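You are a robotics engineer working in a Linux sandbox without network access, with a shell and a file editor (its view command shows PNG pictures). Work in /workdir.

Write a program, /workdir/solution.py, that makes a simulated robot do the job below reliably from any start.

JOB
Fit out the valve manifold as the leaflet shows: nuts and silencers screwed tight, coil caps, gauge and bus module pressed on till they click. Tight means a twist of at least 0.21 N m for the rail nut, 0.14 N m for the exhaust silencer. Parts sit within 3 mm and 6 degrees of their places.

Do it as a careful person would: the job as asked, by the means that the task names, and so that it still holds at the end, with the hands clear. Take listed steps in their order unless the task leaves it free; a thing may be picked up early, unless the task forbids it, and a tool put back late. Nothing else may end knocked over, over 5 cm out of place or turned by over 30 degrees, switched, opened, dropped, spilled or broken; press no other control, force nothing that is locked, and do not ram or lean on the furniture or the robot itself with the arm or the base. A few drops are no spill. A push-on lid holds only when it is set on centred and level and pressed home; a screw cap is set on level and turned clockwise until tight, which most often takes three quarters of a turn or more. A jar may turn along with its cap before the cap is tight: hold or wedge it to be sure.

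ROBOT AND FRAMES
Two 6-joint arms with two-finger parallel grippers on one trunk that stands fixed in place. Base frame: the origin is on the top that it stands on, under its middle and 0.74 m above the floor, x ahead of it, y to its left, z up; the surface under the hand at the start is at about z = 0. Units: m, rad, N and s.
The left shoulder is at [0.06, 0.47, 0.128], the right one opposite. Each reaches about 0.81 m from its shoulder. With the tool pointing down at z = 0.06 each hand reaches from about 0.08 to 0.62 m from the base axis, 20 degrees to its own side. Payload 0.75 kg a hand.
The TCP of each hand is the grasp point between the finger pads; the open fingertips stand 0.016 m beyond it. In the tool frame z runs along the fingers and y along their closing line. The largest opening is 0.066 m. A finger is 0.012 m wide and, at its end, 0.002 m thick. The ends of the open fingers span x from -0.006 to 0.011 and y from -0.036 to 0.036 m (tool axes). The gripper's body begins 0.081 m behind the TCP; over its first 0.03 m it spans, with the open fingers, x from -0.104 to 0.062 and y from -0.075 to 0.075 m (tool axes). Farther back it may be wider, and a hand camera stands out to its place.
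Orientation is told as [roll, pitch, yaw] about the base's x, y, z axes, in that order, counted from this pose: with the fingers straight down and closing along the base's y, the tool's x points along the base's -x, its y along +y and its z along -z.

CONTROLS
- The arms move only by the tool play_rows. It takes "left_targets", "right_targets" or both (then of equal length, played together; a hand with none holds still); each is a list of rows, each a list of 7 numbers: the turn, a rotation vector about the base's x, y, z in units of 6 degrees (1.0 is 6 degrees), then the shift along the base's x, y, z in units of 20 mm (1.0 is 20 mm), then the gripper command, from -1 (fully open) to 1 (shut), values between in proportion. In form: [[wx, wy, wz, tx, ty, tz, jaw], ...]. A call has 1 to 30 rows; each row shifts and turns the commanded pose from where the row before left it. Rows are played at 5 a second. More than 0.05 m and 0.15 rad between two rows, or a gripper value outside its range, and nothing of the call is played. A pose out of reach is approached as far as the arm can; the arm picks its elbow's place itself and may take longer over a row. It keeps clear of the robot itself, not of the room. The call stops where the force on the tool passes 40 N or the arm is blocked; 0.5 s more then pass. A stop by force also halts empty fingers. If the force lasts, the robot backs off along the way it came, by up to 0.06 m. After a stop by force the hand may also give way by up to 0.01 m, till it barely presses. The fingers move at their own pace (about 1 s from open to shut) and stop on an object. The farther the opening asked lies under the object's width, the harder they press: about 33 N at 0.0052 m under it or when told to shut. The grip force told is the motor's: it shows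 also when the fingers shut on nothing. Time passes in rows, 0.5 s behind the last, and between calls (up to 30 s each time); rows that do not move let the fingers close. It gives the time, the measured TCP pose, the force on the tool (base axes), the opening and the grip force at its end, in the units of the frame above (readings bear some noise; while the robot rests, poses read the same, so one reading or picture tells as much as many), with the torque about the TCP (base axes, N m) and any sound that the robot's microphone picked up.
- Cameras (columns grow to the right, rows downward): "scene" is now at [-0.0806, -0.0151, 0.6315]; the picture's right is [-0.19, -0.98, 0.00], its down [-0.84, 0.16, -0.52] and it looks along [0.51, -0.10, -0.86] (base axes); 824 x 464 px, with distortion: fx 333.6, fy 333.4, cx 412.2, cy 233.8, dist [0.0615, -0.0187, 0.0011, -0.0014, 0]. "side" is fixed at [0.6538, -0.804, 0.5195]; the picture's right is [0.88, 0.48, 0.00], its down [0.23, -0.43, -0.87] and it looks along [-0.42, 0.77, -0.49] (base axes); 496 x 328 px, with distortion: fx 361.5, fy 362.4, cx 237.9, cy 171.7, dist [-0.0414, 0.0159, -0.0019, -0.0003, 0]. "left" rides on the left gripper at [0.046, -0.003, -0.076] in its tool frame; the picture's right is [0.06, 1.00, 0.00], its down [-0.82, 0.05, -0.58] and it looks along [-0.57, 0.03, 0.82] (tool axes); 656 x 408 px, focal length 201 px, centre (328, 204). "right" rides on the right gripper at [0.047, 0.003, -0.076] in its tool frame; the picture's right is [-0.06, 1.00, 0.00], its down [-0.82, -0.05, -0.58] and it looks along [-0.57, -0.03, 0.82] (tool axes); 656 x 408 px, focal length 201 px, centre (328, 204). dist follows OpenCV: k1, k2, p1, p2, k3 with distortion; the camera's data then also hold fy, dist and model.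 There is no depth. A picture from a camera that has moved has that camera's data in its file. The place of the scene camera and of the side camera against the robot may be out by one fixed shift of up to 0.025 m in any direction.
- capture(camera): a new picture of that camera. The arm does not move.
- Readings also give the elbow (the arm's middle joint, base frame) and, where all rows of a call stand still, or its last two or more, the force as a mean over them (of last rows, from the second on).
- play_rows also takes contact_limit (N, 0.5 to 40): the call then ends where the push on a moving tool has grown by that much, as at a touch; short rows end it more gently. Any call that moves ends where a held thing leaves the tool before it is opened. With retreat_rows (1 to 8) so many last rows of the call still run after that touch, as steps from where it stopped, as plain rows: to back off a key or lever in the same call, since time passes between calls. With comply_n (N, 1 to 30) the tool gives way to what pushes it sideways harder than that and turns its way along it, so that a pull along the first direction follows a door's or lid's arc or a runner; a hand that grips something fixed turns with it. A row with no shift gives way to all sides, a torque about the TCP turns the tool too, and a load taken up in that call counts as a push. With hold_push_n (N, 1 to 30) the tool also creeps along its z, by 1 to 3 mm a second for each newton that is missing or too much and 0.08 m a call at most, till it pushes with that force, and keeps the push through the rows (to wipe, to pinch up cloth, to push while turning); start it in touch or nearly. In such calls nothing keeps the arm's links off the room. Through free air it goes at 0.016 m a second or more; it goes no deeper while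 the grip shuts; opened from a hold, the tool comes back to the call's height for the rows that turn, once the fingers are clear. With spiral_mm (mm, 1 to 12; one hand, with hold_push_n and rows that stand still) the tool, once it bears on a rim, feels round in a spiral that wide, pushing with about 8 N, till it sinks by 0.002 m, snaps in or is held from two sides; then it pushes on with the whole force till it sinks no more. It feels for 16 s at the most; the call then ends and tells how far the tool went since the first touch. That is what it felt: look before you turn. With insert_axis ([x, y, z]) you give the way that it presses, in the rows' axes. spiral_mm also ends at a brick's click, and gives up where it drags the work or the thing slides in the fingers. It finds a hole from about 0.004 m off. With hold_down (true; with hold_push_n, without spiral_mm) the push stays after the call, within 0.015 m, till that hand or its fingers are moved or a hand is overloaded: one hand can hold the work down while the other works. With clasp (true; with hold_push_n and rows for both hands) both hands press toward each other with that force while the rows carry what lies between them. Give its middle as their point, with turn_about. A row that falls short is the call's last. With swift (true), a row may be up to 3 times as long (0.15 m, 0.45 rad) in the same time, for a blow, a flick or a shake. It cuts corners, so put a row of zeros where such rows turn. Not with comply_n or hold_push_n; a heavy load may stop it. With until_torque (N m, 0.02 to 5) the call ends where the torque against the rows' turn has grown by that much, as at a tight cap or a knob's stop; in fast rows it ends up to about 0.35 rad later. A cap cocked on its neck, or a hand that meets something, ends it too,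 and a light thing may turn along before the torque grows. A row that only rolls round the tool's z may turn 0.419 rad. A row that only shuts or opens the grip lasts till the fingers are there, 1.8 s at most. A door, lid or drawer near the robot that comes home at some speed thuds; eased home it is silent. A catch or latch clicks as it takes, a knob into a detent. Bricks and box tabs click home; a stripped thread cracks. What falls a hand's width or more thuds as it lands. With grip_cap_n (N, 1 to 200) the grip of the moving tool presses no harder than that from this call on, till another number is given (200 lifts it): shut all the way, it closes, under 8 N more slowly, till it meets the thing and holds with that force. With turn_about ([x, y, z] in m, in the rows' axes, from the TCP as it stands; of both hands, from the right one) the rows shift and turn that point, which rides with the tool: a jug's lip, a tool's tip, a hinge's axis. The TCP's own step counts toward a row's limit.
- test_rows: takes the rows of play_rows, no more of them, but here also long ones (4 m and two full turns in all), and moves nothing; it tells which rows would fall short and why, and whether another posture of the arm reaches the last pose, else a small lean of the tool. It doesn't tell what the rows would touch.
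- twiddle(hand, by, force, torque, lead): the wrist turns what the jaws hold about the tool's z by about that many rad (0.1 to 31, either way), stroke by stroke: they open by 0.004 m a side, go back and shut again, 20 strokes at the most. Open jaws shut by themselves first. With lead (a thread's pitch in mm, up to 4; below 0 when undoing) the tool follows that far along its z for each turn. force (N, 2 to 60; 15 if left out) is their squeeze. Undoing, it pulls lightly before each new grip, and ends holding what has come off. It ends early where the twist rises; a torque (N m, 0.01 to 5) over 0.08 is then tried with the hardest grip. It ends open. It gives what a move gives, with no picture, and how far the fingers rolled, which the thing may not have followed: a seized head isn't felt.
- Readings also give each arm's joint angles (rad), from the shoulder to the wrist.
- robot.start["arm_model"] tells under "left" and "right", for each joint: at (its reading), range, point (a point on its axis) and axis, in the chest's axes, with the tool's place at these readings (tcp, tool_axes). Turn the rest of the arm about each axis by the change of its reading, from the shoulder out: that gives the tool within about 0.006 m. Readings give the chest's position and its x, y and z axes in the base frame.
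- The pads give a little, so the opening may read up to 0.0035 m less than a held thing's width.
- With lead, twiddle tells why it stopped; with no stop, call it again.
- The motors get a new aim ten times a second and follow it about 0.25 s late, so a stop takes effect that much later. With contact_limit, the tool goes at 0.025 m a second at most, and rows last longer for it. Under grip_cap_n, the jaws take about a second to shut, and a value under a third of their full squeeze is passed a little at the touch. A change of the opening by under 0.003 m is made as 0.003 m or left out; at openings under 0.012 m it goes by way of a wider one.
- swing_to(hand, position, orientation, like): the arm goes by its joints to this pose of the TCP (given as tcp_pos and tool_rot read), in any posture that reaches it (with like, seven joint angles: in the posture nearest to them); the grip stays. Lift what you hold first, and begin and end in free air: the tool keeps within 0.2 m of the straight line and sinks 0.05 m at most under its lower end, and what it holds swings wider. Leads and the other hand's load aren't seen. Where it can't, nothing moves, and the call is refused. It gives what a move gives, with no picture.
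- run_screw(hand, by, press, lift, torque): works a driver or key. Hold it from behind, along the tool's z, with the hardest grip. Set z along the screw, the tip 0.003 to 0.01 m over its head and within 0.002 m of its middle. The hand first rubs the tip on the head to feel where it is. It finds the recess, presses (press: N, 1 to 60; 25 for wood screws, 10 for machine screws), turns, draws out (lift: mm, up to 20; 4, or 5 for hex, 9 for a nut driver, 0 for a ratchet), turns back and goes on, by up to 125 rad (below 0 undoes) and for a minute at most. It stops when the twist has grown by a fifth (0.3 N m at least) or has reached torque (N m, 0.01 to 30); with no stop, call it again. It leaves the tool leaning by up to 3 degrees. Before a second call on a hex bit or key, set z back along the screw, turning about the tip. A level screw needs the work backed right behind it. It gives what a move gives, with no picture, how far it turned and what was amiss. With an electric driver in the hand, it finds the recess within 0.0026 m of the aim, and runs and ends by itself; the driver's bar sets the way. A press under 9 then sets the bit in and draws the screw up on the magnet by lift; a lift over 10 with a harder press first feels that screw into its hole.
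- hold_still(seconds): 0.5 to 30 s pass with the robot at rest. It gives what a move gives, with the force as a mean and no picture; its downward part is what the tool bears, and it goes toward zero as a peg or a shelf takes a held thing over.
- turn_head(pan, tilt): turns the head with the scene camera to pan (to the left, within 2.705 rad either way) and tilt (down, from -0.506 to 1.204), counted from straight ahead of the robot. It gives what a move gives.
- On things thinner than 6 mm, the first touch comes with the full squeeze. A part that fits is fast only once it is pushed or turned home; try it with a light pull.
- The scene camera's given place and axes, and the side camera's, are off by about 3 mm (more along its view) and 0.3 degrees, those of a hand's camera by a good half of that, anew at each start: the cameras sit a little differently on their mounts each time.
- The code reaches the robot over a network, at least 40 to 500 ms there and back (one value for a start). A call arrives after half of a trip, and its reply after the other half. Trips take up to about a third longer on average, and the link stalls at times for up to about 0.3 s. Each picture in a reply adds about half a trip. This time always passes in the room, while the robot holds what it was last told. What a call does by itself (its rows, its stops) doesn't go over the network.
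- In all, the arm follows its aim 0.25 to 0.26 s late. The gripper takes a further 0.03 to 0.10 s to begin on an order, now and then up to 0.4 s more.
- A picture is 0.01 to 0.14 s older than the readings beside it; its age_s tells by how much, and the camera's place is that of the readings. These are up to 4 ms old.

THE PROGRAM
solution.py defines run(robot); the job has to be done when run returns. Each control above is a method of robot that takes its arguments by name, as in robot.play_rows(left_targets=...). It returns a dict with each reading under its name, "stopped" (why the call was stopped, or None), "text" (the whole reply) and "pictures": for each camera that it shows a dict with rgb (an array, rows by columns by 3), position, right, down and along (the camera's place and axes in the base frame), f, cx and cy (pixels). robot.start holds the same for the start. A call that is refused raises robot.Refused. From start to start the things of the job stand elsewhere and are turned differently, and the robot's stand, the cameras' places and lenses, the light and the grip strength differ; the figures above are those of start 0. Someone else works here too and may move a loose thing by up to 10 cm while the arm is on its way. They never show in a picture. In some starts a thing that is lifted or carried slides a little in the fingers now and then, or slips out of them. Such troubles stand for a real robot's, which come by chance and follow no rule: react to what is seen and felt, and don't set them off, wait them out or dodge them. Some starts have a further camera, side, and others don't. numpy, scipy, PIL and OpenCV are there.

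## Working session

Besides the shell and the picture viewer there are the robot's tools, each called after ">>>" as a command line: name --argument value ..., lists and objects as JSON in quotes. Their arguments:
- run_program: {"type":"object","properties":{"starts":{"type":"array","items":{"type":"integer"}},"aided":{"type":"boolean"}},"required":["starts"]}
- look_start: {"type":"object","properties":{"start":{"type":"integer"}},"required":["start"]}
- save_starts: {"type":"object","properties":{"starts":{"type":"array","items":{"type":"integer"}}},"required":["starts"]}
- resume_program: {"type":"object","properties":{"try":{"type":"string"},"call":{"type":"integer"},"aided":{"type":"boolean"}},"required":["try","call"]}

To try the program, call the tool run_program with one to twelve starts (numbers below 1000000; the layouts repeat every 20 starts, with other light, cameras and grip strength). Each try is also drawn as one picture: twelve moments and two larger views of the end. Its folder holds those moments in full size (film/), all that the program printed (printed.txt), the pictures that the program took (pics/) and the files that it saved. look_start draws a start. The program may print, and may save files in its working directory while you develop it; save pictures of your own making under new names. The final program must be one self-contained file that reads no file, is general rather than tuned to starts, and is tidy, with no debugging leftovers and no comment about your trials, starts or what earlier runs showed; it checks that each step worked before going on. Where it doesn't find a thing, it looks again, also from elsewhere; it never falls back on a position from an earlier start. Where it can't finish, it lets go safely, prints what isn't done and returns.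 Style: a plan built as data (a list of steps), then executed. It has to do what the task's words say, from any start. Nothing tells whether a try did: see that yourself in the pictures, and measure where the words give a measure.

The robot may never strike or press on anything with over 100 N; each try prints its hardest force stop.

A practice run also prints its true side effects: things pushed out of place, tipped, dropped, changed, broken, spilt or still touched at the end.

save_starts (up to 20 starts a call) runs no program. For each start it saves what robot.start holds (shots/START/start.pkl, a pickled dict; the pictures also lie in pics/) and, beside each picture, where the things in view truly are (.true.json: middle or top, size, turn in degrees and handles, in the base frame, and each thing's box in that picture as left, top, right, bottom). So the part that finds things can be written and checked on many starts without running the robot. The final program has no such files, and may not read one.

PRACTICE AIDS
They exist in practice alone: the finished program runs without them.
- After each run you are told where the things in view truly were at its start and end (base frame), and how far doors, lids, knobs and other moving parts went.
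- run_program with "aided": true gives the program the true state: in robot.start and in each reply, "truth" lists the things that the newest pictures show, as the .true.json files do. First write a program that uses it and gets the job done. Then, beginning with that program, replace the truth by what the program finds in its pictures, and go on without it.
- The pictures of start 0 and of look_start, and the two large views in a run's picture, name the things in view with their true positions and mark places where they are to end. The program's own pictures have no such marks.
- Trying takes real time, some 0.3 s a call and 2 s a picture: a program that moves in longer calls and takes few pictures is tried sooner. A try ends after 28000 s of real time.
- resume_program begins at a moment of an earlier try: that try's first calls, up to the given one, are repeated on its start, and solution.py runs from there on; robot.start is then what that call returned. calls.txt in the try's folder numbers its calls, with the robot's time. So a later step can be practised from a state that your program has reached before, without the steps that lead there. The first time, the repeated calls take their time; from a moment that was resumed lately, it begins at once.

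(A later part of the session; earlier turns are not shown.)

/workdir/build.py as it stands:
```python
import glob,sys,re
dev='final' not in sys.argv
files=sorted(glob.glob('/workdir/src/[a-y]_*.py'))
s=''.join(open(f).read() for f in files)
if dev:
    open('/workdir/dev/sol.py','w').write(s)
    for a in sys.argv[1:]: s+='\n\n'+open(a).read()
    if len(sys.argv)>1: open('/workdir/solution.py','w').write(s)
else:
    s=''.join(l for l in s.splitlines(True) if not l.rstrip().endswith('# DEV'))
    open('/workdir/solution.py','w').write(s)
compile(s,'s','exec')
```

View /workdir/v/a.png

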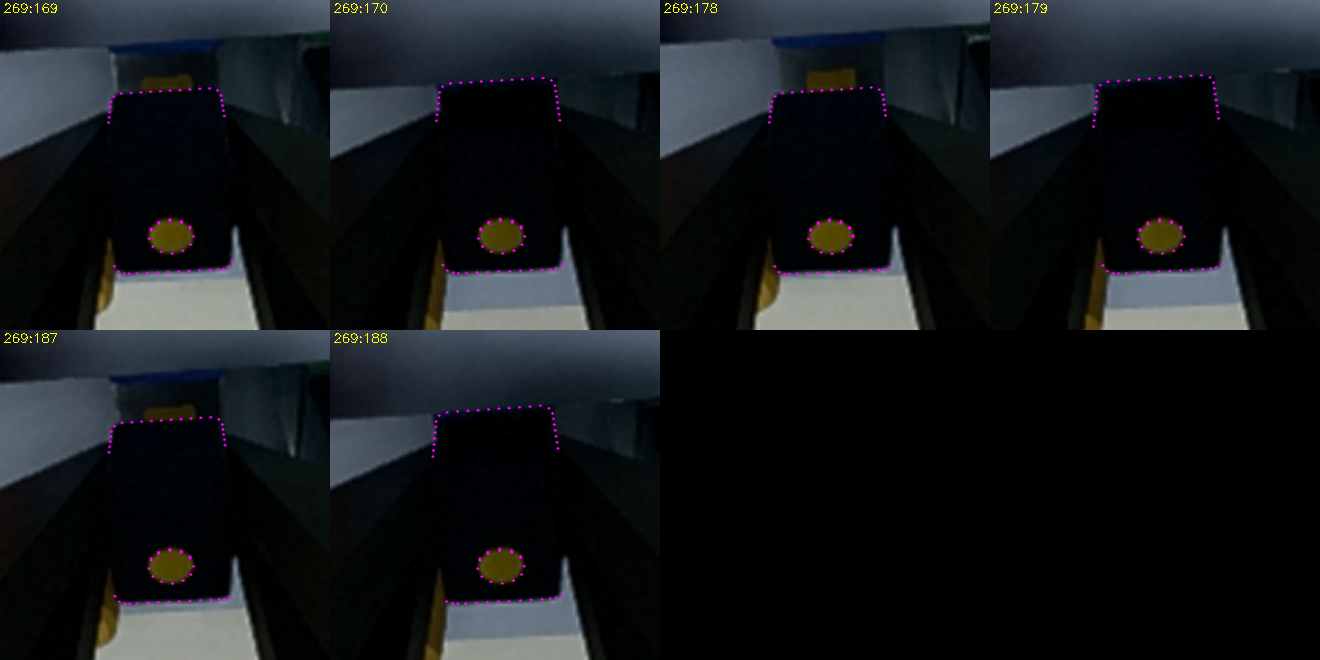

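```bash
cd /workdir && for f in runs/03[46]_*/log.txt; do grep -B2 "lowered.*False" $f | grep -v "^--" | paste - - - | sed "s/^/${f:14:3}/; s/  */ /g" | cut -c1-235; done; sed -n 70,135p src/b_solids.py
```

```text
241 load sup 0.65>0.94 ext 166 change [-0.2 0.6 -0.1] [ 0.2 -0.7 -1.2]	 pic 62 cpu 41	 lowered clamp rail False r[-0.4 -0.3 0.2] t[ 0.8 0.8 24.7] ([0.301, 0.002, 0.092], -90.0, 0, [0.086, 0.098])
241 load sup 0.91>0.91 ext 174 change [-0. 0. 0.] [0. 0. 0.]	 pic 151 cpu 64	 lowered gauge False r[0.1 0.7 0.1] t[-2.4 1.2 7.5] None
241 load sup 0.89>0.89 ext 42 change [ 0. -0. 0.] [ 0. -0. 0.]	 pic 170 cpu 70	 lowered coil cap False r[-0.7 -1. -0.1] t[ 2. -1.2 8.1] ([0.332, 0.053, 0.079], 90.0, 2, [0.066, 0.092])
241 load sup 0.88>0.88 ext 42 change [-0. 0. -0.] [ 0. 0. -0.]	 pic 174 cpu 71	 lowered coil cap False r[-0. -0.3 -0.1] t[ 0.6 -0.6 8. ] ([0.332, 0.052, 0.079], 90.0, 1, [0.066, 0.091])
241 load sup 0.95>0.95 ext 52 change [ 0. -0. -0.] [0. 0. 0.]	 pic 187 cpu 74	 lowered coil cap False r[ 0.1 -0.1 -0. ] t[-0.2 0.1 7.7] ([0.33, -0.05, 0.078], 180.0, 0, [0.065, 0.09])
242 load sup 0.99>0.99 ext 190 change [ 0. 0. -0.] [0. 0. 0.]	 pic 40 cpu 25	 lowered green valve False r[ 0. -0.2 0. ] t[-0. 0.6 7.5] ([0.266, -0.101, 0.056], -90.0, 2, [0.036, 0.076])
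242 load sup 0.97>0.97 ext 54 change [-0. 0. 0.] [-0. 0. 0.]	 pic 162 cpu 66	 lowered coil cap False r[ 0.7 -0.2 0. ] t[0.1 0.5 7.5] ([0.28, -0.1, 0.077], 90.0, 0, [0.065, 0.09])
242 load sup 0.99>0.99 ext 53 change [ 0. 0. -0.] [ 0. 0. -0.]	 pic 171 cpu 68	 lowered coil cap False r[ 0. -0. -0.] t[-0.1 0.3 7.5] ([0.28, -0.135, 0.077], 90.0, 1, [0.065, 0.09])
243 load sup 0.95>0.95 ext 41 change [-0. 0. -0.] [-0. 0. 0.]	 pic 148 cpu 53	 lowered coil cap False r[0.3 0.4 0. ] t[-1. 0.4 6.7] ([0.28, 0.017, 0.077], 89.0, 1, [0.065, 0.09])
244 load sup 0.90>0.90 ext 202 change [-0. 0. -0.] [0. 0. 0.]	 pic 28 cpu 25	 lowered blue valve False r[ 0.4 -0. -0. ] t[-0.1 1.4 6.3] ([0.317, 0.018, 0.055], -90.0, 0, [0.036, 0.074])
244 load sup 0.98>0.98 ext 148 change [ 0. -0. -0.] [ 0. -0. -0.]	 pic 149 cpu 64	 lowered gauge False r[0.4 0.2 0.2] t[-0.9 0.4 8.3] None
244 load sup 1.00>1.00 ext 148 change [0. 0. 0.] [ 0. 0. -0.]	 pic 153 cpu 64	 lowered gauge False r[0.2 0.2 0.2] t[-0.6 0.2 11. ] None
245 load sup 0.96>0.96 ext 47 change [0. 0. 0.] [-0. 0. -0.]	 pic 160 cpu 59	 lowered coil cap False r[ 0.2 -0. 0.1] t[-0. 0.3 6.5] ([0.28, 0.151, 0.077], 90.0, 0, [0.064, 0.089])
246 load sup 0.92>0.92 ext 134 change [ 0. 0. -0.] [0. 0. 0.]	 pic 59 cpu 30	 lowered clamp rail False r[-0.3 -0.4 -0.2] t[ 0.3 -0.6 25.2] ([0.302, 0.051, 0.091], -90.0, 0, [0.085, 0.097])
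246 load sup 0.87>0.87 ext 54 change [0. 0. 0.] [0. 0. 0.]	 pic 159 cpu 55	 lowered coil cap False r[-0.1 0. -0.1] t[-0.2 -0.1 7. ] ([0.33, 0.101, 0.077], 180.0, 0, [0.065, 0.09])
246 load sup 1.00>1.00 ext 49 change [ 0. -0. 0.] [ 0. -0. -0.]	 pic 168 cpu 59	 lowered coil cap False r[0.1 0.2 0.2] t[-0.5 0.5 6.2] ([0.33, 0.068, 0.077], -90.0, 0, [0.065, 0.09])
248 load sup 0.95>0.95 ext 177 change [-0. -0. -0.] [ 0. 0. -0.]	 pic 149 cpu 61	 lowered gauge False r[0.2 0.2 0.2] t[-0.3 0.6 7.1] None
248 load sup 0.96>0.96 ext 53 change [-0. 0. 0.] [0. 0. 0.]	 pic 175 cpu 70	 lowered coil cap False r[-0.2 0.3 0. ] t[ 0. -0.5 7.4] ([0.33, -0.151, 0.077], 0.0, 0, [0.065, 0.09])
249 load sup 0.80>0.80 ext 154 change [0. 0. 0.] [0. 0. 0.]	 pic 40 cpu 27	 lowered green valve False r[ 0.2 -0.6 -0. ] t[1.3 0.2 6.8] ([0.315, 0.048, 0.055], -90.0, 1, [0.036, 0.074])
250 load sup 0.99>0.99 ext 196 change [0. 0. 0.] [0. 0. 0.]	 pic 47 cpu 26	 lowered blue valve False r[ 0. -0.2 -0.3] t[ 0.5 -0.2 6.9] ([0.265, -0.085, 0.054], -90.0, 1, [0.035, 0.074])
250 load sup 0.99>0.99 ext 196 change [-0. 0. 0.] [ 0. -0. 0.]	 pic 51 cpu 27	 lowered blue valve False r[-0. -0.3 0. ] t[ 1. -0.4 7.3] ([0.265, -0.086, 0.055], -90.0, 1, [0.035, 0.074])
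264 load sup 0.88>0.88 ext 42 change [0. 0. 0.] [0. 0. 0.]	 pic 159 cpu 42	 lowered coil cap False r[ 0.2 0.4 -0. ] t[-1.1 0.5 6.8] ([0.33, 0.052, 0.078], -90.0, 1, [0.065, 0.09])
264 load sup 0.98>0.98 ext 52 change [-0. 0. -0.] [-0. 0. -0.]	 pic 178 cpu 45	 lowered coil cap False r[-0. 0. -0.] t[-0.6 -0.7 7.4] ([0.33, -0.084, 0.078], 0.0, 0, [0.065, 0.09])
265 load sup 0.90>0.90 ext 102 change [ 0. 0. -0.] [-0. 0. 0.]	 pic 34 cpu 15	 lowered blanking plate False r[ 0.1 -0.3 -0. ] t[1.4 0.4 7.1] ([0.265, 0.082, 0.053], -90.0, 0, [0.036, 0.07])
266 load sup 0.87>0.87 ext 203 change [ 0. 0. -0.] [0. 0. 0.]	 pic 29 cpu 14	 lowered blue valve False r[ 0.1 -0. -0.2] t[-0.9 0.5 6.4] ([0.316, 0.069, 0.055], -90.0, 0, [0.036, 0.074])
266 load sup 0.75>0.75 ext 95 change [-0. -0. 0.] [ 0. 0. -0.]	 pic 39 cpu 17	 lowered blanking plate False r[-0. 0. 0.2] t[-0.6 -0.8 6.7] ([0.314, 0.034, 0.053], -90.0, 0, [0.036, 0.07])
266 load sup 0.81>0.81 ext 164 change [-0. 0. -0.] [-0. 0. 0.]	 pic 65 cpu 24	 lowered clamp rail False r[-0.2 -0.6 -0. ] t[ 1.5 -1.1 25.7] ([0.304, 0.053, 0.092], -90.0, 1, [0.086, 0.098])
266 load sup 0.86>0.86 ext 162 change [ 0. -0. -0.] [ 0. 0. -0.]	 pic 71 cpu 25	 lowered clamp rail False r[-0.1 -0.2 -0. ] t[-0.5 -0.2 24.6] ([0.302, 0.051, 0.091], -90.0, 1, [0.085, 0.097])
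266 load sup 0.61>0.98 ext 65 change [-0. 5. -0.] [1.9 0. 0.3]	 pic 128 cpu 33	 lowered exhaust silencer False r[-4.4 -0.2 0.2] t[0.5 0.3 7.8] ([0.378, -0.059, 0.051], -26.0, 5, [0.026, 0.075])
267 load sup 0.96>0.96 ext 200 change [-0. 0. 0.] [0. 0. 0.]	 pic 22 cpu 11	 lowered green valve False r[ 0.4 -0.2 0. ] t[0.6 1.1 7.6] ([0.316, 0.05, 0.055], -90.0, 1, [0.036, 0.075])
267 load sup 0.93>0.93 ext 52 change [-0. 0. 0.] [-0. 0. -0.]	 pic 171 cpu 44	 lowered coil cap False r[ 0.1 -0.2 0. ] t[0.9 0.1 5.4] ([0.33, 0.017, 0.076], 0.0, 0, [0.063, 0.088])
269 load sup 0.94>0.94 ext 57 change [0. 0. 0.] [0. 0. 0.]	 pic 145 cpu 37	 lowered coil cap False r[0.1 0.1 0. ] t[-0.3 0.4 6.9] ([0.331, 0.184, 0.078], 90.0, 0, [0.065, 0.09])
269 load sup 0.72>0.97 ext 55 change [-0.6 2.3 -0.2] [ 3. 0.4 -3. ]	 pic 170 cpu 43	 lowered coil cap False r[0.4 2.3 0.2] t[-3.6 0.4 4.2] ([0.33, 0.015, 0.072], 90.0, 0, [0.059, 0.084])
269 load sup 0.76>0.76 ext 56 change [-0. -0. -0.] [-0. -0. 0.]	 pic 174 cpu 44	 lowered coil cap False r[ 0.6 -0.5 0.2] t[-0.1 0.1 11.1] ([0.333, 0.014, 0.079], 90.0, 3, [0.066, 0.092])
269 load sup 0.75>0.75 ext 56 change [-0. -0. 0.] [-0. 0. 0.]	 pic 175 cpu 45	 lowered coil cap False r[ 1.1 -0.6 0.6] t[ 1.4 -8.7 11.1] ([0.334, 0.005, 0.079], 90.0, 3, [0.066, 0.092])
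269 load sup 0.68>0.94 ext 45 change [ 0.5 3.1 -0.3] [ 3.4 -0.1 -3.1]	 pic 179 cpu 45	 lowered coil cap False r[-0.2 2.9 0.2] t[-4. 0.7 4.4] ([0.33, 0.015, 0.072], 89.0, 1, [0.059, 0.084])
269 load sup 0.96>0.96 ext 45 change [ 0. 0. -0.] [ 0. -0. 0.]	 pic 180 cpu 46	 lowered coil cap False r[-1. 3. -0.4] t[-4. 0.8 4.5] ([0.33, 0.015, 0.072], 89.0, 1, [0.059, 0.084])
269 load sup 0.81>0.81 ext 52 change [ 0. -0. 0.] [ 0. 0. -0.]	 pic 184 cpu 46	 lowered coil cap False r[ 0.3 -0.3 0.1] t[-0.3 1. 7.7] ([0.33, 0.015, 0.077], 89.0, 0, [0.065, 0.09])
269 load sup 0.69>0.96 ext 56 change [ 0.7 2.6 -0. ] [ 3.3 -0.3 -3.2]	 pic 188 cpu 47	 lowered coil cap False r[-0.4 2.5 -0.2] t[-3.6 0.3 4. ] ([0.33, 0.015, 0.072], 89.0, 0, [0.059, 0.084])
270 load sup 0.89>0.89 ext 193 change [ 0. -0. -0.] [0. 0. 0.]	 pic 46 cpu 16	 lowered blue valve False r[ 0.2 -0.4 0.1] t[1.4 0.4 8.1] ([0.266, -0.086, 0.056], -91.0, 3, [0.036, 0.076])
270 load sup 0.93>0.93 ext 193 change [ 0. -0. -0.] [0. 0. 0.]	 pic 50 cpu 17	 lowered blue valve False r[ 0.3 -0.4 0. ] t[1.1 0.6 8.4] ([0.266, -0.086, 0.056], -91.0, 3, [0.036, 0.076])
270 load sup 0.86>0.86 ext 159 change [ 0. -0. -0.] [0. 0. 0.]	 pic 61 cpu 19	 lowered clamp rail False r[ 0.1 -0.2 0.1] t[ 0.5 0.2 24.1] ([0.252, -0.001, 0.091], -90.0, 0, [0.085, 0.097])
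270 load sup 1.00>1.00 ext 174 change [-0. -0. 0.] [-0. 0. 0.]	 pic 150 cpu 36	 lowered gauge False r[0.2 0.2 0.1] t[-0.5 -0.2 6.7] None
271 load sup 1.00>1.00 ext 174 change [ 0. -0. 0.] [0. 0. 0.]	 pic 155 cpu 44	 lowered gauge False r[-0.6 -0.2 -0.1] t[ 1.3 -1.7 7.4] None
271 load sup 0.97>0.97 ext 43 change [ 0. -0. -0.] [ 0. 0. -0.]	 pic 181 cpu 49	 lowered coil cap False r[0.1 0.2 0.4] t[-0.5 0.1 6.3] ([0.33, -0.083, 0.078], 180.0, 1, [0.065, 0.09])
273 load sup 0.95>0.95 ext 44 change [-0. 0. -0.] [ 0. 0. -0.]	 pic 150 cpu 38	 lowered coil cap False r[0.1 0.3 0.1] t[-1. 0.7 7.1] ([0.28, 0.052, 0.078], -91.0, 1, [0.065, 0.091])
273 load sup 0.95>0.95 ext 43 change [ 0. -0. 0.] [ 0. -0. -0.]	 pic 154 cpu 38	 lowered coil cap False r[0.2 0.5 0. ] t[-0.6 0.2 7.2] ([0.28, 0.052, 0.078], -90.0, 1, [0.065, 0.09])
275 load sup 0.93>0.93 ext 51 change [ 0. -0. -0.] [ 0. -0. -0.]	 pic 180 cpu 57	 lowered coil cap False r[-0.1 0.1 -0.1] t[0.7 0.2 8. ] ([0.33, -0.083, 0.077], -90.0, 0, [0.065, 0.09])
275 load sup 0.98>0.98 ext 52 change [-0. 0. 0.] [0. 0. 0.]	 pic 189 cpu 58	 lowered coil cap False r[-0. 0.3 -0.1] t[ 0. -0. 7.9] ([0.331, -0.151, 0.077], 90.0, 0, [0.065, 0.09])
275 load sup 0.99>0.99 ext 49 change [0. 0. 0.] [0. 0. 0.]	 pic 198 cpu 60	 lowered coil cap False r[-0.1 -0. 0. ] t[ 0.3 -0.2 6.8] ([0.329, -0.185, 0.077], 90.0, 0, [0.065, 0.09])
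def drum(radius, z, colour, at=(0, 0), sides=24, top=None, **options):
    """An upright cylinder or cone; with six sides, radius is half the width across the flats."""
    angles = (np.arange(sides) + 0.5) * 2 * np.pi / sides
    stretch = np.cos(np.pi / sides) ** (-1 if sides == 6 else -2 / 3)
    ring = np.c_[np.cos(angles), np.sin(angles)] * stretch
    rings = zip((radius, top or radius), z)
    return Solid([(*(at + r * xy), h) for r, h in rings for xy in ring], colour, **options)


def both(half, middle=0.0):
    return middle - half, middle + half


class Shape:
    """A rigid thing made of solids, packed into arrays."""

    def __init__(self, *solids):
        self.solids = solids
        self.planes = np.array([np.resize(s.planes, (MAX_FACES, 4)) for s in solids])
        self.middles = np.array([s.middle for s in solids])
        self.radii = np.array([s.radius for s in solids])
        self.colours = np.array([s.colour for s in solids])
        self.corners = np.concatenate([s.corners for s in solids])
        self.edges = np.concatenate([s.edges for s in solids])
        self.points = np.r_[self.edges[::5, 0], self.corners[::3]]
        self.sharp = np.einsum("ij,ij->i", self.edges[:, 2], self.edges[:, 3]) < 0.3
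        self.low, self.high = self.corners.min(0), self.corners.max(0)
        self.middle = (self.low + self.high) / 2
        self.radius = norm(self.corners - self.middle, axis=1).max()

    def edges_facing(self, eye):
        """Indices of the outline and the creases that face an eye in the shape's frame."""
        view = eye - self.edges[:, 0]
        a, b = (np.einsum("ij,ij->i", view, self.edges[:, k]) > 0 for k in (2, 3))
        return np.flatnonzero((a != b) | (a & self.sharp))

    def distance(self, points):
        """A lower bound on how far each point, in the shape's frame, lies outside it."""
        heights = self.planes[:, :, :3] @ points.T + self.planes[:, :, 3:]
        return heights.max(1).min(0)


def gap_to(points, placed, margins=0.0, enough=0.05):
    """How near any of the points comes to any of the (shape, pose) pairs, up to enough."""
    gap, margins = enough, np.broadcast_to(margins, len(points))
    for shape, T in placed:
        local = (points - T[:3, 3]) @ T[:3, :3]
        outside = np.maximum(shape.low - local, local - shape.high).max(1)
        near = outside - margins < gap
        if near.any():
            gap = min(gap, (shape.distance(local[near]) - margins[near]).min())
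    return gap


def cast(placed, eye, rays):
    """Where unit rays from eye first meet one of the (shape, pose) pairs.

    Gives each ray's range, colour, face normal and index into placed (-1 for none).
    """
    normals, gaps, middles = [], [], []
    for shape, T in placed:
        normals.append(shape.planes[:, :, :3] @ T[:3, :3].T)
        gaps.append(shape.planes[:, :, 3] + normals[-1] @ (eye - T[:3, 3]))
        middles.append(apply(T, shape.middles) - eye)
    normals, gaps, middles = (np.concatenate(a).astype("f4") for a in (normals, gaps, middles))
    radii = np.concatenate([shape.radii for shape, _ in placed])
```

```bash
cd /workdir && python build.py final && grep -n "^# ---" solution.py && sed -n 1,470p solution.py
```

```text
18:# ------------------------------------------------------------------------------------ geometry
106:# -------------------------------------------------------------------------------------- solids
260:# -------------------------------------------------------------------------------------- shapes
461:# ------------------------------------------------------------------------------------ pictures
809:# ---------------------------------------------------------------------------------------- arms
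1170:# ------------------------------------------------------------------------------------ searching
1440:# ----------------------------------------------------------------------------------- the bench
1690:# -------------------------------------------------------------------------------------- grasps
1902:# ------------------------------------------------------------------------------------ handling
2234:# ------------------------------------------------------------------------------------- fitting
2437:# ------------------------------------------------------------------------------------ the plan
"""Fits out the valve manifold as its leaflet shows.

The arms' readings are too coarse for the fits, so the hand cameras guide every grasp and every
insertion: models of the manifold and the parts are matched to the edges in each picture.
PLAN, at the end, lists the steps; run() carries them out and checks each before the next.
"""
import itertools
from collections import Counter
from dataclasses import dataclass, replace
from functools import cached_property

import cv2
import numpy as np
from scipy.spatial import ConvexHull

cv2.setNumThreads(1)

# ------------------------------------------------------------------------------------ geometry

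MM = 1e-3
DEG = np.pi / 180
UP = np.array([0.0, 0.0, 1.0])
DOWNWARD = np.diag([-1.0, 1.0, -1.0])
norm = np.linalg.norm


def unit(v):
    return v / np.maximum(norm(v, axis=-1, keepdims=True), 1e-12)


def rot(vector):
    return cv2.Rodrigues(np.array(vector, float))[0]


def rotvec(R):
    axis = np.array([R[2, 1] - R[1, 2], R[0, 2] - R[2, 0], R[1, 0] - R[0, 1]]) / 2
    cosine = (np.trace(R[:3, :3]) - 1) / 2
    if cosine < -0.99:
        return cv2.Rodrigues(np.array(R[:3, :3]))[0].ravel()
    return unit(axis) * np.arctan2(norm(axis), cosine)


def rot_x(a):
    return rot([a, 0, 0])


def rot_y(a):
    return rot([0, a, 0])


def rot_z(a):
    return rot([0, 0, a])


def rot_between(a, b):
    """The least turn that takes direction a to direction b."""
    axis = np.cross(a, b)
    return rot(unit(axis) * np.arctan2(norm(axis), np.dot(a, b)))


def pose(R=np.eye(3), p=(0, 0, 0)):
    T = np.eye(4)
    T[:3, :3], T[:3, 3] = R, p
    return T


def shift(x=0.0, y=0.0, z=0.0):
    return pose(p=(x, y, z))


def inverse(T):
    return pose(T[:3, :3].T, -T[:3, :3].T @ T[:3, 3])


def apply(T, points):
    return np.asarray(points) @ T[:3, :3].T + T[:3, 3]


def nudge(twist, centre):
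    """The motion that turns by twist[:3] about centre and shifts by twist[3:]."""
    R = rot(twist[:3])
    return pose(R, centre - R @ centre + twist[3:])


def twist_between(A, B):
    """The twist about A's origin that takes pose A to pose B."""
    return np.r_[rotvec(B[:3, :3] @ A[:3, :3].T), B[:3, 3] - A[:3, 3]]


def blend(A, B, share):
    return nudge(share * twist_between(A, B), A[:3, 3]) @ A


def heading(T):
    return np.arctan2(T[1, 0] - T[0, 1], T[0, 0] + T[1, 1])


def lean(T):
    return np.arccos(np.clip(T[2, 2], -1, 1))


def wrap(angle, period=2 * np.pi):
    return (angle + period / 2) % period - period / 2


# -------------------------------------------------------------------------------------- solids

# How each colour mostly looks and how it looks in other light, each as a mean and a spread in
# (red over green, blue over green, brightness). These are logarithms against the colour of the
# table; the first two level off for strong colours.
PALETTE = {
    "table": ((0.0, -0.02, -0.18), (0.035, 0.05, 0.3), (0.04, -0.16, -0.95), (0.04, 0.11, 0.33)),
    "metal": ((-0.06, 0.12, -0.25), (0.04, 0.05, 0.45), (-0.04, 0.08, -1.1), (0.16, 0.13, 0.4)),
    "white": ((-0.04, 0.06, -0.35), (0.05, 0.065, 0.45), (-0.03, -0.01, -1.1), (0.13, 0.14, 0.3)),
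    "slate": ((-0.04, 0.1, -0.8), (0.045, 0.08, 0.38), (0.02, -0.08, -1.65), (0.08, 0.18, 0.4)),
    "black": ((-0.03, 0.0, -1.8), (0.13, 0.2, 0.42), (0.0, 0.05, -1.15), (0.06, 0.1, 0.3)),
    "red": ((0.56, 0.0, -1.0), (0.12, 0.12, 0.5), (0.38, -0.05, -0.8), (0.12, 0.14, 0.45)),
    "maroon": ((0.45, 0.02, -2.0), (0.2, 0.1, 0.35), (0.0, 0.13, -0.8), (0.08, 0.06, 0.5)),
    "blue": ((-0.33, 0.39, -0.95), (0.14, 0.09, 0.45), (-0.15, 0.35, -0.5), (0.08, 0.08, 0.35)),
    "green": ((-0.46, -0.26, -1.1), (0.13, 0.13, 0.5), (-0.4, -0.28, -1.9), (0.13, 0.15, 0.35)),
    "brass": ((0.11, -0.54, -0.7), (0.045, 0.11, 0.42), (0.09, -0.35, -0.5), (0.05, 0.11, 0.4)),
    "yellow": ((0.065, -0.58, -0.45), (0.045, 0.11, 0.42), (0.06, -0.35, -0.6), (0.05, 0.12, 0.5)),
}
PALETTE["steel"] = PALETTE["metal"]
PALETTE["chrome"] = PALETTE["yellow"][:2] + PALETTE["metal"][2:]
COLOUR = {name: index for index, name in enumerate(PALETTE)}
MAX_FACES = 26


class Solid:
    """The convex hull of some corners (given in mm), with points spread along its edges.

    tracked tells how much its edges count in a picture, from not at all to fully.
    """

    def __init__(self, corners, colour, spacing=1.6, tracked=1.0):
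        self.corners = np.array(corners, float) * MM
        self.colour = COLOUR[colour]
        self.middle = (self.corners.min(0) + self.corners.max(0)) / 2
        self.radius = norm(self.corners - self.middle, axis=1).max()
        hull = ConvexHull(self.corners)
        _, first, face = np.unique(hull.equations.round(5) + 0.0, axis=0, return_index=True,
                                   return_inverse=True)
        face = face.ravel()
        self.planes = hull.equations[first]
        self.edges = np.zeros((0, 4, 3))
        for a, neighbours in enumerate(hull.neighbors if tracked else []):
            for opposite, b in enumerate(neighbours):
                if face[a] < face[b]:
                    start, end = self.corners[np.delete(hull.simplices[a], opposite)]
                    self.add_edge(start, end, self.planes[[face[a], face[b]], :3], spacing * MM)
        self.edges[:, 1] *= tracked

    def add_edge(self, start, end, normals, spacing):
        """Each row of edges holds a point, the stretch it stands for and both faces' normals."""
        length = norm(end - start)
        if length > 0.75 * MM:
            count = max(1, round(length / spacing))
            step = (end - start) / count
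            rows = [[start + (k + 0.5) * step, step, *normals] for k in range(count)]
            self.edges = np.concatenate([self.edges, rows])


def block(x, y, z, colour, cut=0.0, bevel=0.0, **options):
    """A box over the ranges x, y and z; cut takes off its upright edges, bevel the upper ones."""
    corners = {(a + da * (dx + inset), b + db * (dy + inset), h)
               for a, da in zip(x, (1, -1)) for b, db in zip(y, (1, -1))
               for dx, dy in ((cut, 0), (0, cut))
               for h, inset in ((z[0], 0), (z[1] - bevel, 0), (z[1], bevel))}
    return Solid(sorted(corners), colour, **options)


def drum(radius, z, colour, at=(0, 0), sides=24, top=None, **options):
    """An upright cylinder or cone; with six sides, radius is half the width across the flats."""
    angles = (np.arange(sides) + 0.5) * 2 * np.pi / sides
    stretch = np.cos(np.pi / sides) ** (-1 if sides == 6 else -2 / 3)
    ring = np.c_[np.cos(angles), np.sin(angles)] * stretch
    rings = zip((radius, top or radius), z)
    return Solid([(*(at + r * xy), h) for r, h in rings for xy in ring], colour, **options)


def both(half, middle=0.0):
    return middle - half, middle + half


class Shape:
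    """A rigid thing made of solids, packed into arrays."""

    def __init__(self, *solids):
        self.solids = solids
        self.planes = np.array([np.resize(s.planes, (MAX_FACES, 4)) for s in solids])
        self.middles = np.array([s.middle for s in solids])
        self.radii = np.array([s.radius for s in solids])
        self.colours = np.array([s.colour for s in solids])
        self.corners = np.concatenate([s.corners for s in solids])
        self.edges = np.concatenate([s.edges for s in solids])
        self.points = np.r_[self.edges[::5, 0], self.corners[::3]]
        self.sharp = np.einsum("ij,ij->i", self.edges[:, 2], self.edges[:, 3]) < 0.3
        self.low, self.high = self.corners.min(0), self.corners.max(0)
        self.middle = (self.low + self.high) / 2
        self.radius = norm(self.corners - self.middle, axis=1).max()

    def edges_facing(self, eye):
        """Indices of the outline and the creases that face an eye in the shape's frame."""
        view = eye - self.edges[:, 0]
        a, b = (np.einsum("ij,ij->i", view, self.edges[:, k]) > 0 for k in (2, 3))
        return np.flatnonzero((a != b) | (a & self.sharp))

    def distance(self, points):
        """A lower bound on how far each point, in the shape's frame, lies outside it."""
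        heights = self.planes[:, :, :3] @ points.T + self.planes[:, :, 3:]
        return heights.max(1).min(0)


def gap_to(points, placed, margins=0.0, enough=0.05):
    """How near any of the points comes to any of the (shape, pose) pairs, up to enough."""
    gap, margins = enough, np.broadcast_to(margins, len(points))
    for shape, T in placed:
        local = (points - T[:3, 3]) @ T[:3, :3]
        outside = np.maximum(shape.low - local, local - shape.high).max(1)
        near = outside - margins < gap
        if near.any():
            gap = min(gap, (shape.distance(local[near]) - margins[near]).min())
    return gap


def cast(placed, eye, rays):
    """Where unit rays from eye first meet one of the (shape, pose) pairs.

    Gives each ray's range, colour, face normal and index into placed (-1 for none).
    """
    normals, gaps, middles = [], [], []
    for shape, T in placed:
        normals.append(shape.planes[:, :, :3] @ T[:3, :3].T)
        gaps.append(shape.planes[:, :, 3] + normals[-1] @ (eye - T[:3, 3]))
        middles.append(apply(T, shape.middles) - eye)
    normals, gaps, middles = (np.concatenate(a).astype("f4") for a in (normals, gaps, middles))
    radii = np.concatenate([shape.radii for shape, _ in placed])
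    colours = np.concatenate([shape.colours for shape, _ in placed])
    owners = np.concatenate([[k] * len(shape.radii) for k, (shape, _) in enumerate(placed)])
    rays = rays.astype("f4")
    tangent = (middles ** 2).sum(1) - radii ** 2
    ray, solid = np.nonzero(rays @ middles.T > np.where(tangent > 0, np.abs(tangent) ** 0.5, -9))
    slope = (normals[solid] @ rays[ray, :, None])[:, :, 0]
    reach = -gaps[solid] / np.where(slope == 0, 1e-12, slope)
    entries = np.where(slope < 0, reach, -np.inf)
    face = entries.argmax(1)
    entry = entries[np.arange(len(face)), face]
    hits = np.flatnonzero((entry > 0) & (entry < np.where(slope >= 0, reach, np.inf).min(1)))
    hits = hits[np.argsort(-entry[hits])]
    ranges, normal = np.full(len(rays), np.inf), np.tile(UP, (len(rays), 1))
    colour, owner = np.full(len(rays), COLOUR["table"]), np.full(len(rays), -1)
    ranges[ray[hits]] = entry[hits]
    normal[ray[hits]] = normals[solid[hits], face[hits]]
    colour[ray[hits]] = colours[solid[hits]]
    owner[ray[hits]] = owners[solid[hits]]
    return ranges, colour, normal, owner


# -------------------------------------------------------------------------------------- shapes

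# The manifold's frame: x runs from station 1 to station 6, y to the back, z up from the table.
STATIONS = [(34 * k - 85, -24) for k in range(6)]
STUDS = [(-122, -37), (122, -37)]
PORTS = [(-22, 38), (45, 38), (110, 38)]
CONNECTOR = (-100, 38)
RACK_HOLES = [(227.3, 61.5), (287.2, 61.5), (355, 61.5)]
DECK, RACK_TOP = 28, 14


def manifold_shape():
    def above(low, high):
        return DECK + low, DECK + high

    solids = [block(both(145), (-72, 74), (8, DECK), "metal", spacing=4),
              block(both(163.3), (-72, 74), (0, 8), "slate", cut=3, tracked=0),
              block(both(16.8, CONNECTOR[0]), both(6.8, CONNECTOR[1]), above(0, 7.7), "black")]
    for x, y in STATIONS:
        gasket = block(both(9.2, x), both(24.65, y), above(0, 0.4), "black", cut=1.2, spacing=2.5)
        solids += [gasket, block(both(2.5, x), both(15, y), above(0, 5), "metal", tracked=0),
                   block(both(6, x), (-83, -72), (12, 24), "brass", tracked=0)]
    for at in STUDS:
        solids += [drum(6, above(0, 31.5), "metal", at, sides=6, tracked=0),
                   drum(4, above(31.5, 58), "metal", at, sides=8, tracked=0)]
    solids += [drum(5.3, above(0, 0.05), "black", at, sides=16) for at in PORTS]
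    return Shape(*solids)


def leaflet_shape():
    """The leaflet on its stand, with its two darkest pictures; the origin is mid lower edge."""
    def slab(outline, colour, depths):
        corners = np.array([(*xy, depth) for xy in outline for depth in depths])
        return Solid(corners @ rot_x(60 * DEG).T, colour, spacing=6)

    return Shape(slab(itertools.product(both(211), (0, 302)), "white", (-3, 0)),
                 slab(itertools.product((58, 197), (15, 81)), "slate", (0, 0.2)),
                 slab([(-94, 41), (25, 12), (46, 50), (-70, 74)], "slate", (0, 0.2)),
                 Solid([(x, *yz) for x in both(205) for yz in ((6, 0), (153, 255), (200, 0))],
                       "white", tracked=0))


MANIFOLD, LEAFLET = manifold_shape(), leaflet_shape()
RACK = Shape(block((200.3, 386), (38.5, 84.4), (0, RACK_TOP), "slate", cut=2, spacing=3),
             *(drum(5.8, (RACK_TOP, RACK_TOP + 0.05), "black", at, sides=12) for at in RACK_HOLES))
TRUNK = Shape(drum(52, (0, 35), "slate", sides=12), drum(34, (35, 95), "slate", sides=12),
              Solid([(x - z / 4, y, z) for x in both(17, 16) for y in both(17) for z in (95, 500)],
                    "slate"),
              *(solid for y in (-470, 470) for solid in (
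                  drum(104, (0, 22), "black", (60, y), sides=8),
                  drum(68, (22, 85), "black", (60, y), sides=8),
                  block((-142, 0), both(52, y), (0, 50), "black"))))
WALLS = Shape(block((-800, -690), (-400, 570), (0, 800), "white", tracked=0),
              block((-800, 800), (470, 570), (0, 800), "white", tracked=0))
# The arm's links, each with z along it from its own joint; the hand's is in the tool frame.
LINKS = [Shape(block(both(35), both(55), (-45, 80), "black"),
               block(both(20), both(22), (80, 270), "black"),
               block((-28, 85), both(55), (262, 330), "black")),
         Shape(block(both(28), both(55), (-25, 70), "black"),
               block(both(32), both(32), (70, 330), "black")),
         Shape(block((-40, 72), both(75), (-125, -79), "black"),
               block((-112, -40), both(30), (-138, -74), "black"),
               block((-45, 60), both(36), (-215, -125), "black"))]
HAND_ROOM = Shape(block((-115, 105), both(90), (-230, -70), "black"))


def finger_shape(side):
    """One finger in the tool frame, with the gripper shut."""
    def piece(*levels):
        return Solid([(x, side * y, z) for z, xs, ys in levels for x in xs for y in ys], "black",
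                     tracked=0)

    return Shape(piece((16.5, (-5, 6.2), (0, 1.5)), (-44, (-28, 18.5), (5.8, 26.2))),
                 piece((-38, (-25, 18.5), (5.3, 26)), (-43, (-29, 24.2), (6, 27.5)),
                       (-49, (-31, 26.3), (6.5, 27.5)), (-55, (-29, 24.6), (7, 27.5)),
                       (-59, (-22, 19), (7, 27.5))),
                 piece((-58, (-21, 17.3), (7, 26.5)), (-81, (-21, 17.3), (7, 26.5))))


FINGERS = {side: finger_shape(side) for side in (-1, 1)}


def fingers(tool, opening):
    return [(shape, tool @ shift(y=side * opening / 2)) for side, shape in FINGERS.items()]


def hand_points():
    """Points all over the gripper, the side of the jaw that each moves with, and its margin."""
    points = []
    for z in (16.5, 11, 5, -2, -10, -20, -32, -44, -60):
        share = min((16.5 - z) / 60.5, 1)
        xs = np.linspace(-4.5 - 25 * share, 6 + 15 * share, 3 + int(3.9 * share))
        points += [(x, side * y, z, side, 4 * share) for x in xs for side in (-1, 1)
                   for y in (5.8 * share, 1.8 + 23 * share)]
    body = [*itertools.product(np.linspace(-104, 62, 8), np.linspace(-75, 75, 7), [-81]),
            *((x, y, z) for z in (-115, -160) for x in (-104, -20, 70) for y in (-75, 0, 75))]
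    points = np.array(points + [(*point, 0, 10) for point in body], float)
    return points[:, :3] * MM, np.outer(points[:, 3], [0, 0.5, 0]), points[:, 4] * MM


HAND_POINTS, HAND_SIDES, HAND_MARGINS = hand_points()


@dataclass(eq=False)
class Kind:
    """A kind of part; its frame stands on the middle of its underside.

    folds is how often a full turn about z brings it onto itself, and 24 stands for round.
    grips lists where the pads may go, as (place, closing axis, width, dislike), in mm.
    falls lists the turns about x and y, in degrees, in which it can lie when it isn't upright.
    stem is the length of a stem that keeps it from standing anywhere but in a hole.
    """
    name: str
    count: int
    colour: str
    shape: Shape
    folds: int
    grips: list
    falls: tuple
    stem: float = 0.0

    def level(self, R):
        """Its pose, so turned, on a level top, with its main colour over the origin."""
        main = next(s.middle for s in self.shape.solids if s.colour == COLOUR[self.colour])
        return pose(R, [*-(R @ main)[:2], -(self.shape.corners @ R[2]).min()])

    @cached_property
    def rests(self):
        """The poses in which it can lie on a level top, upright first."""
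        return [self.level(rot_x(a * DEG) @ rot_y(b * DEG)) for a, b in ((0, 0), *self.falls)]

    @cached_property
    def attitudes(self):
        """Poses, turned every way, in which it touches a level top."""
        step = np.pi / 8
        return [self.level(rot_z(yaw) @ rot_y(tilt) @ rot_z(spin))
                for tilt in np.arange(9) * step
                for yaw in np.linspace(0, 2 * np.pi, max(round(16 * np.sin(tilt)), 1), False)
                for spin in np.arange(max(16 // self.folds, 1)) * step]

    def twins(self, T):
        return np.array([T @ pose(rot_z(2 * np.pi * k / self.folds)) for k in range(self.folds)])


ROUND = 24
ANY_FACE = ((0, 90), (0, -90), (90, 0), (-90, 0), (0, 180))


def valve_kind(colour, count):
    shape = Shape(block(both(10), (-26, 4), (0, 33.8), colour),
                  block(both(10), (4, 26), (0, 8.8), colour),
                  block(both(10), (4, 25.9), (8.8, 29.9), "white"),
                  block(both(4.2), both(4.2, 15), (29.9, 38), "brass"))
    grips = [((0, 0, 21), "x", 20, 0), ((0, -13, 21), "x", 20, 0.3), ((0, 13, 20), "x", 20, 0.4),
             ((0, 0, 19), "y", 52, 0.8)]
    return Kind(f"{colour} valve", count, colour, shape, 1, grips, ANY_FACE)


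BLUE_VALVE, GREEN_VALVE = valve_kind("blue", 3), valve_kind("green", 2)
PLATE = Kind("blanking plate", 1, "red",
             Shape(block(both(10), both(26), (0, 8.8), "red"),
                   block(both(9.9), (-24, -2.5), (8.8, 34), "red")),
             1, [((0, -11, 21), "x", 20, 0), ((0, -13, 23), "y", 21.5, 0.8)], ANY_FACE)
RAIL = Kind("clamp rail", 1, "steel",
            Shape(block(both(134), both(8.9), (0, 11.8), "steel", cut=1.2, spacing=3),
                  *(drum(4.6, (11.8, 11.85), "black", (x, 0), sides=12) for x in both(122))),
            2, [((x, 0, 10.5), "y", 18, abs(x) / 50) for x in (0, -25, 25, -50, 50)], ((90, 0),))
RAIL_ENDS = np.outer(both(134), [MM, 0, 0])
NUT = Kind("rail nut", 2, "red",
           Shape(drum(13.9, (5.2, 16), "red"), drum(4.1, (16, 16.05), "maroon", sides=12),
                 drum(8.5, (0.05, 5.2), "red", sides=12, tracked=0),
                 drum(4.1, (0, 0.05), "maroon", sides=12)),
           ROUND, [((0, 0, 11.5), "any", 28, 0), ((0, 0, 7), "any", 28, 2)], ((0, 90), (0, 180)))
SILENCER = Kind("exhaust silencer", 2, "brass",
                Shape(drum(4.5, (0, 9), "brass", sides=12, tracked=0),
                      drum(11.7, (9, 21), "brass", sides=12, tracked=0.3),
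                      drum(10.6, (21, 45), "brass", top=9.57),
                      drum(9.55, (45, 47), "brass", top=8)),
                ROUND, [((0, 0, 31), "any", 20.5, 0)], ((0, 92), (0, 180)), 9 * MM)
BUS_MODULE = Kind("bus module", 1, "yellow",
                  Shape(block(both(27.35), both(20.5), (0, 33.1), "yellow", cut=1.5),
                        *(solid for x in both(14.55) for solid in (
                            drum(6.2, (33.1, 41.4), "chrome", (x, 0), sides=12, tracked=0),
                            drum(6.2, (41.4, 41.45), "metal", (x, 0), sides=12),
                            drum(4.1, (41.4, 41.55), "black", (x, 0), sides=12)))),
                  2, [((0, 0, 20), "y", 41, 0), ((0, 0, 20), "x", 54, 0.4)],
                  (*ANY_FACE[::2], (149.5, 0)))
GAUGE = Kind("gauge", 1, "black",
             Shape(drum(4.5, (0, 10), "brass", sides=12, tracked=0),
                   drum(9.5, (10, 19.4), "brass", sides=12, tracked=0),
                   drum(20.55, (19.4, 37.3), "black", top=20.15),
                   drum(18.57, (37.3, 37.4), "white")),
             ROUND, [((0, 0, 28), "any", 41, 0)], ((0, 51), (0, 90), (0, 180)), 10 * MM)
NEEDLE = 225 * DEG
CAP = Kind("coil cap", 5, "black",
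           Shape(block(both(9.05), both(9.05), (0, 25.3), "black", cut=1, bevel=1.7),
                 drum(3.2, (25.3, 25.6), "yellow", sides=12)),
           4, [((0, 0, 15), "y", 18, 0), ((3, 0, 15), "y", 18, 2)], ((0, 90), (0, 180)))
KINDS = [BUS_MODULE, BLUE_VALVE, GREEN_VALVE, PLATE, NUT, SILENCER, CAP, RAIL, GAUGE]


# ------------------------------------------------------------------------------------ pictures

def sample(image, uv):
    """The image's values at the places uv, an array of any shape that ends in (column, row)."""
    flat = np.nan_to_num(uv.reshape(-1, 2)).clip(-9, 9999).astype("f4")
    grid = np.resize(flat, (len(flat) // 256 + 1, 256, 2))
    values = cv2.remap(image, grid, None, cv2.INTER_LINEAR, borderMode=cv2.BORDER_REPLICATE)
    values = values.reshape(-1, *image.shape[2:])[:len(flat)]
    return values.reshape(*uv.shape[:-1], *image.shape[2:])
```

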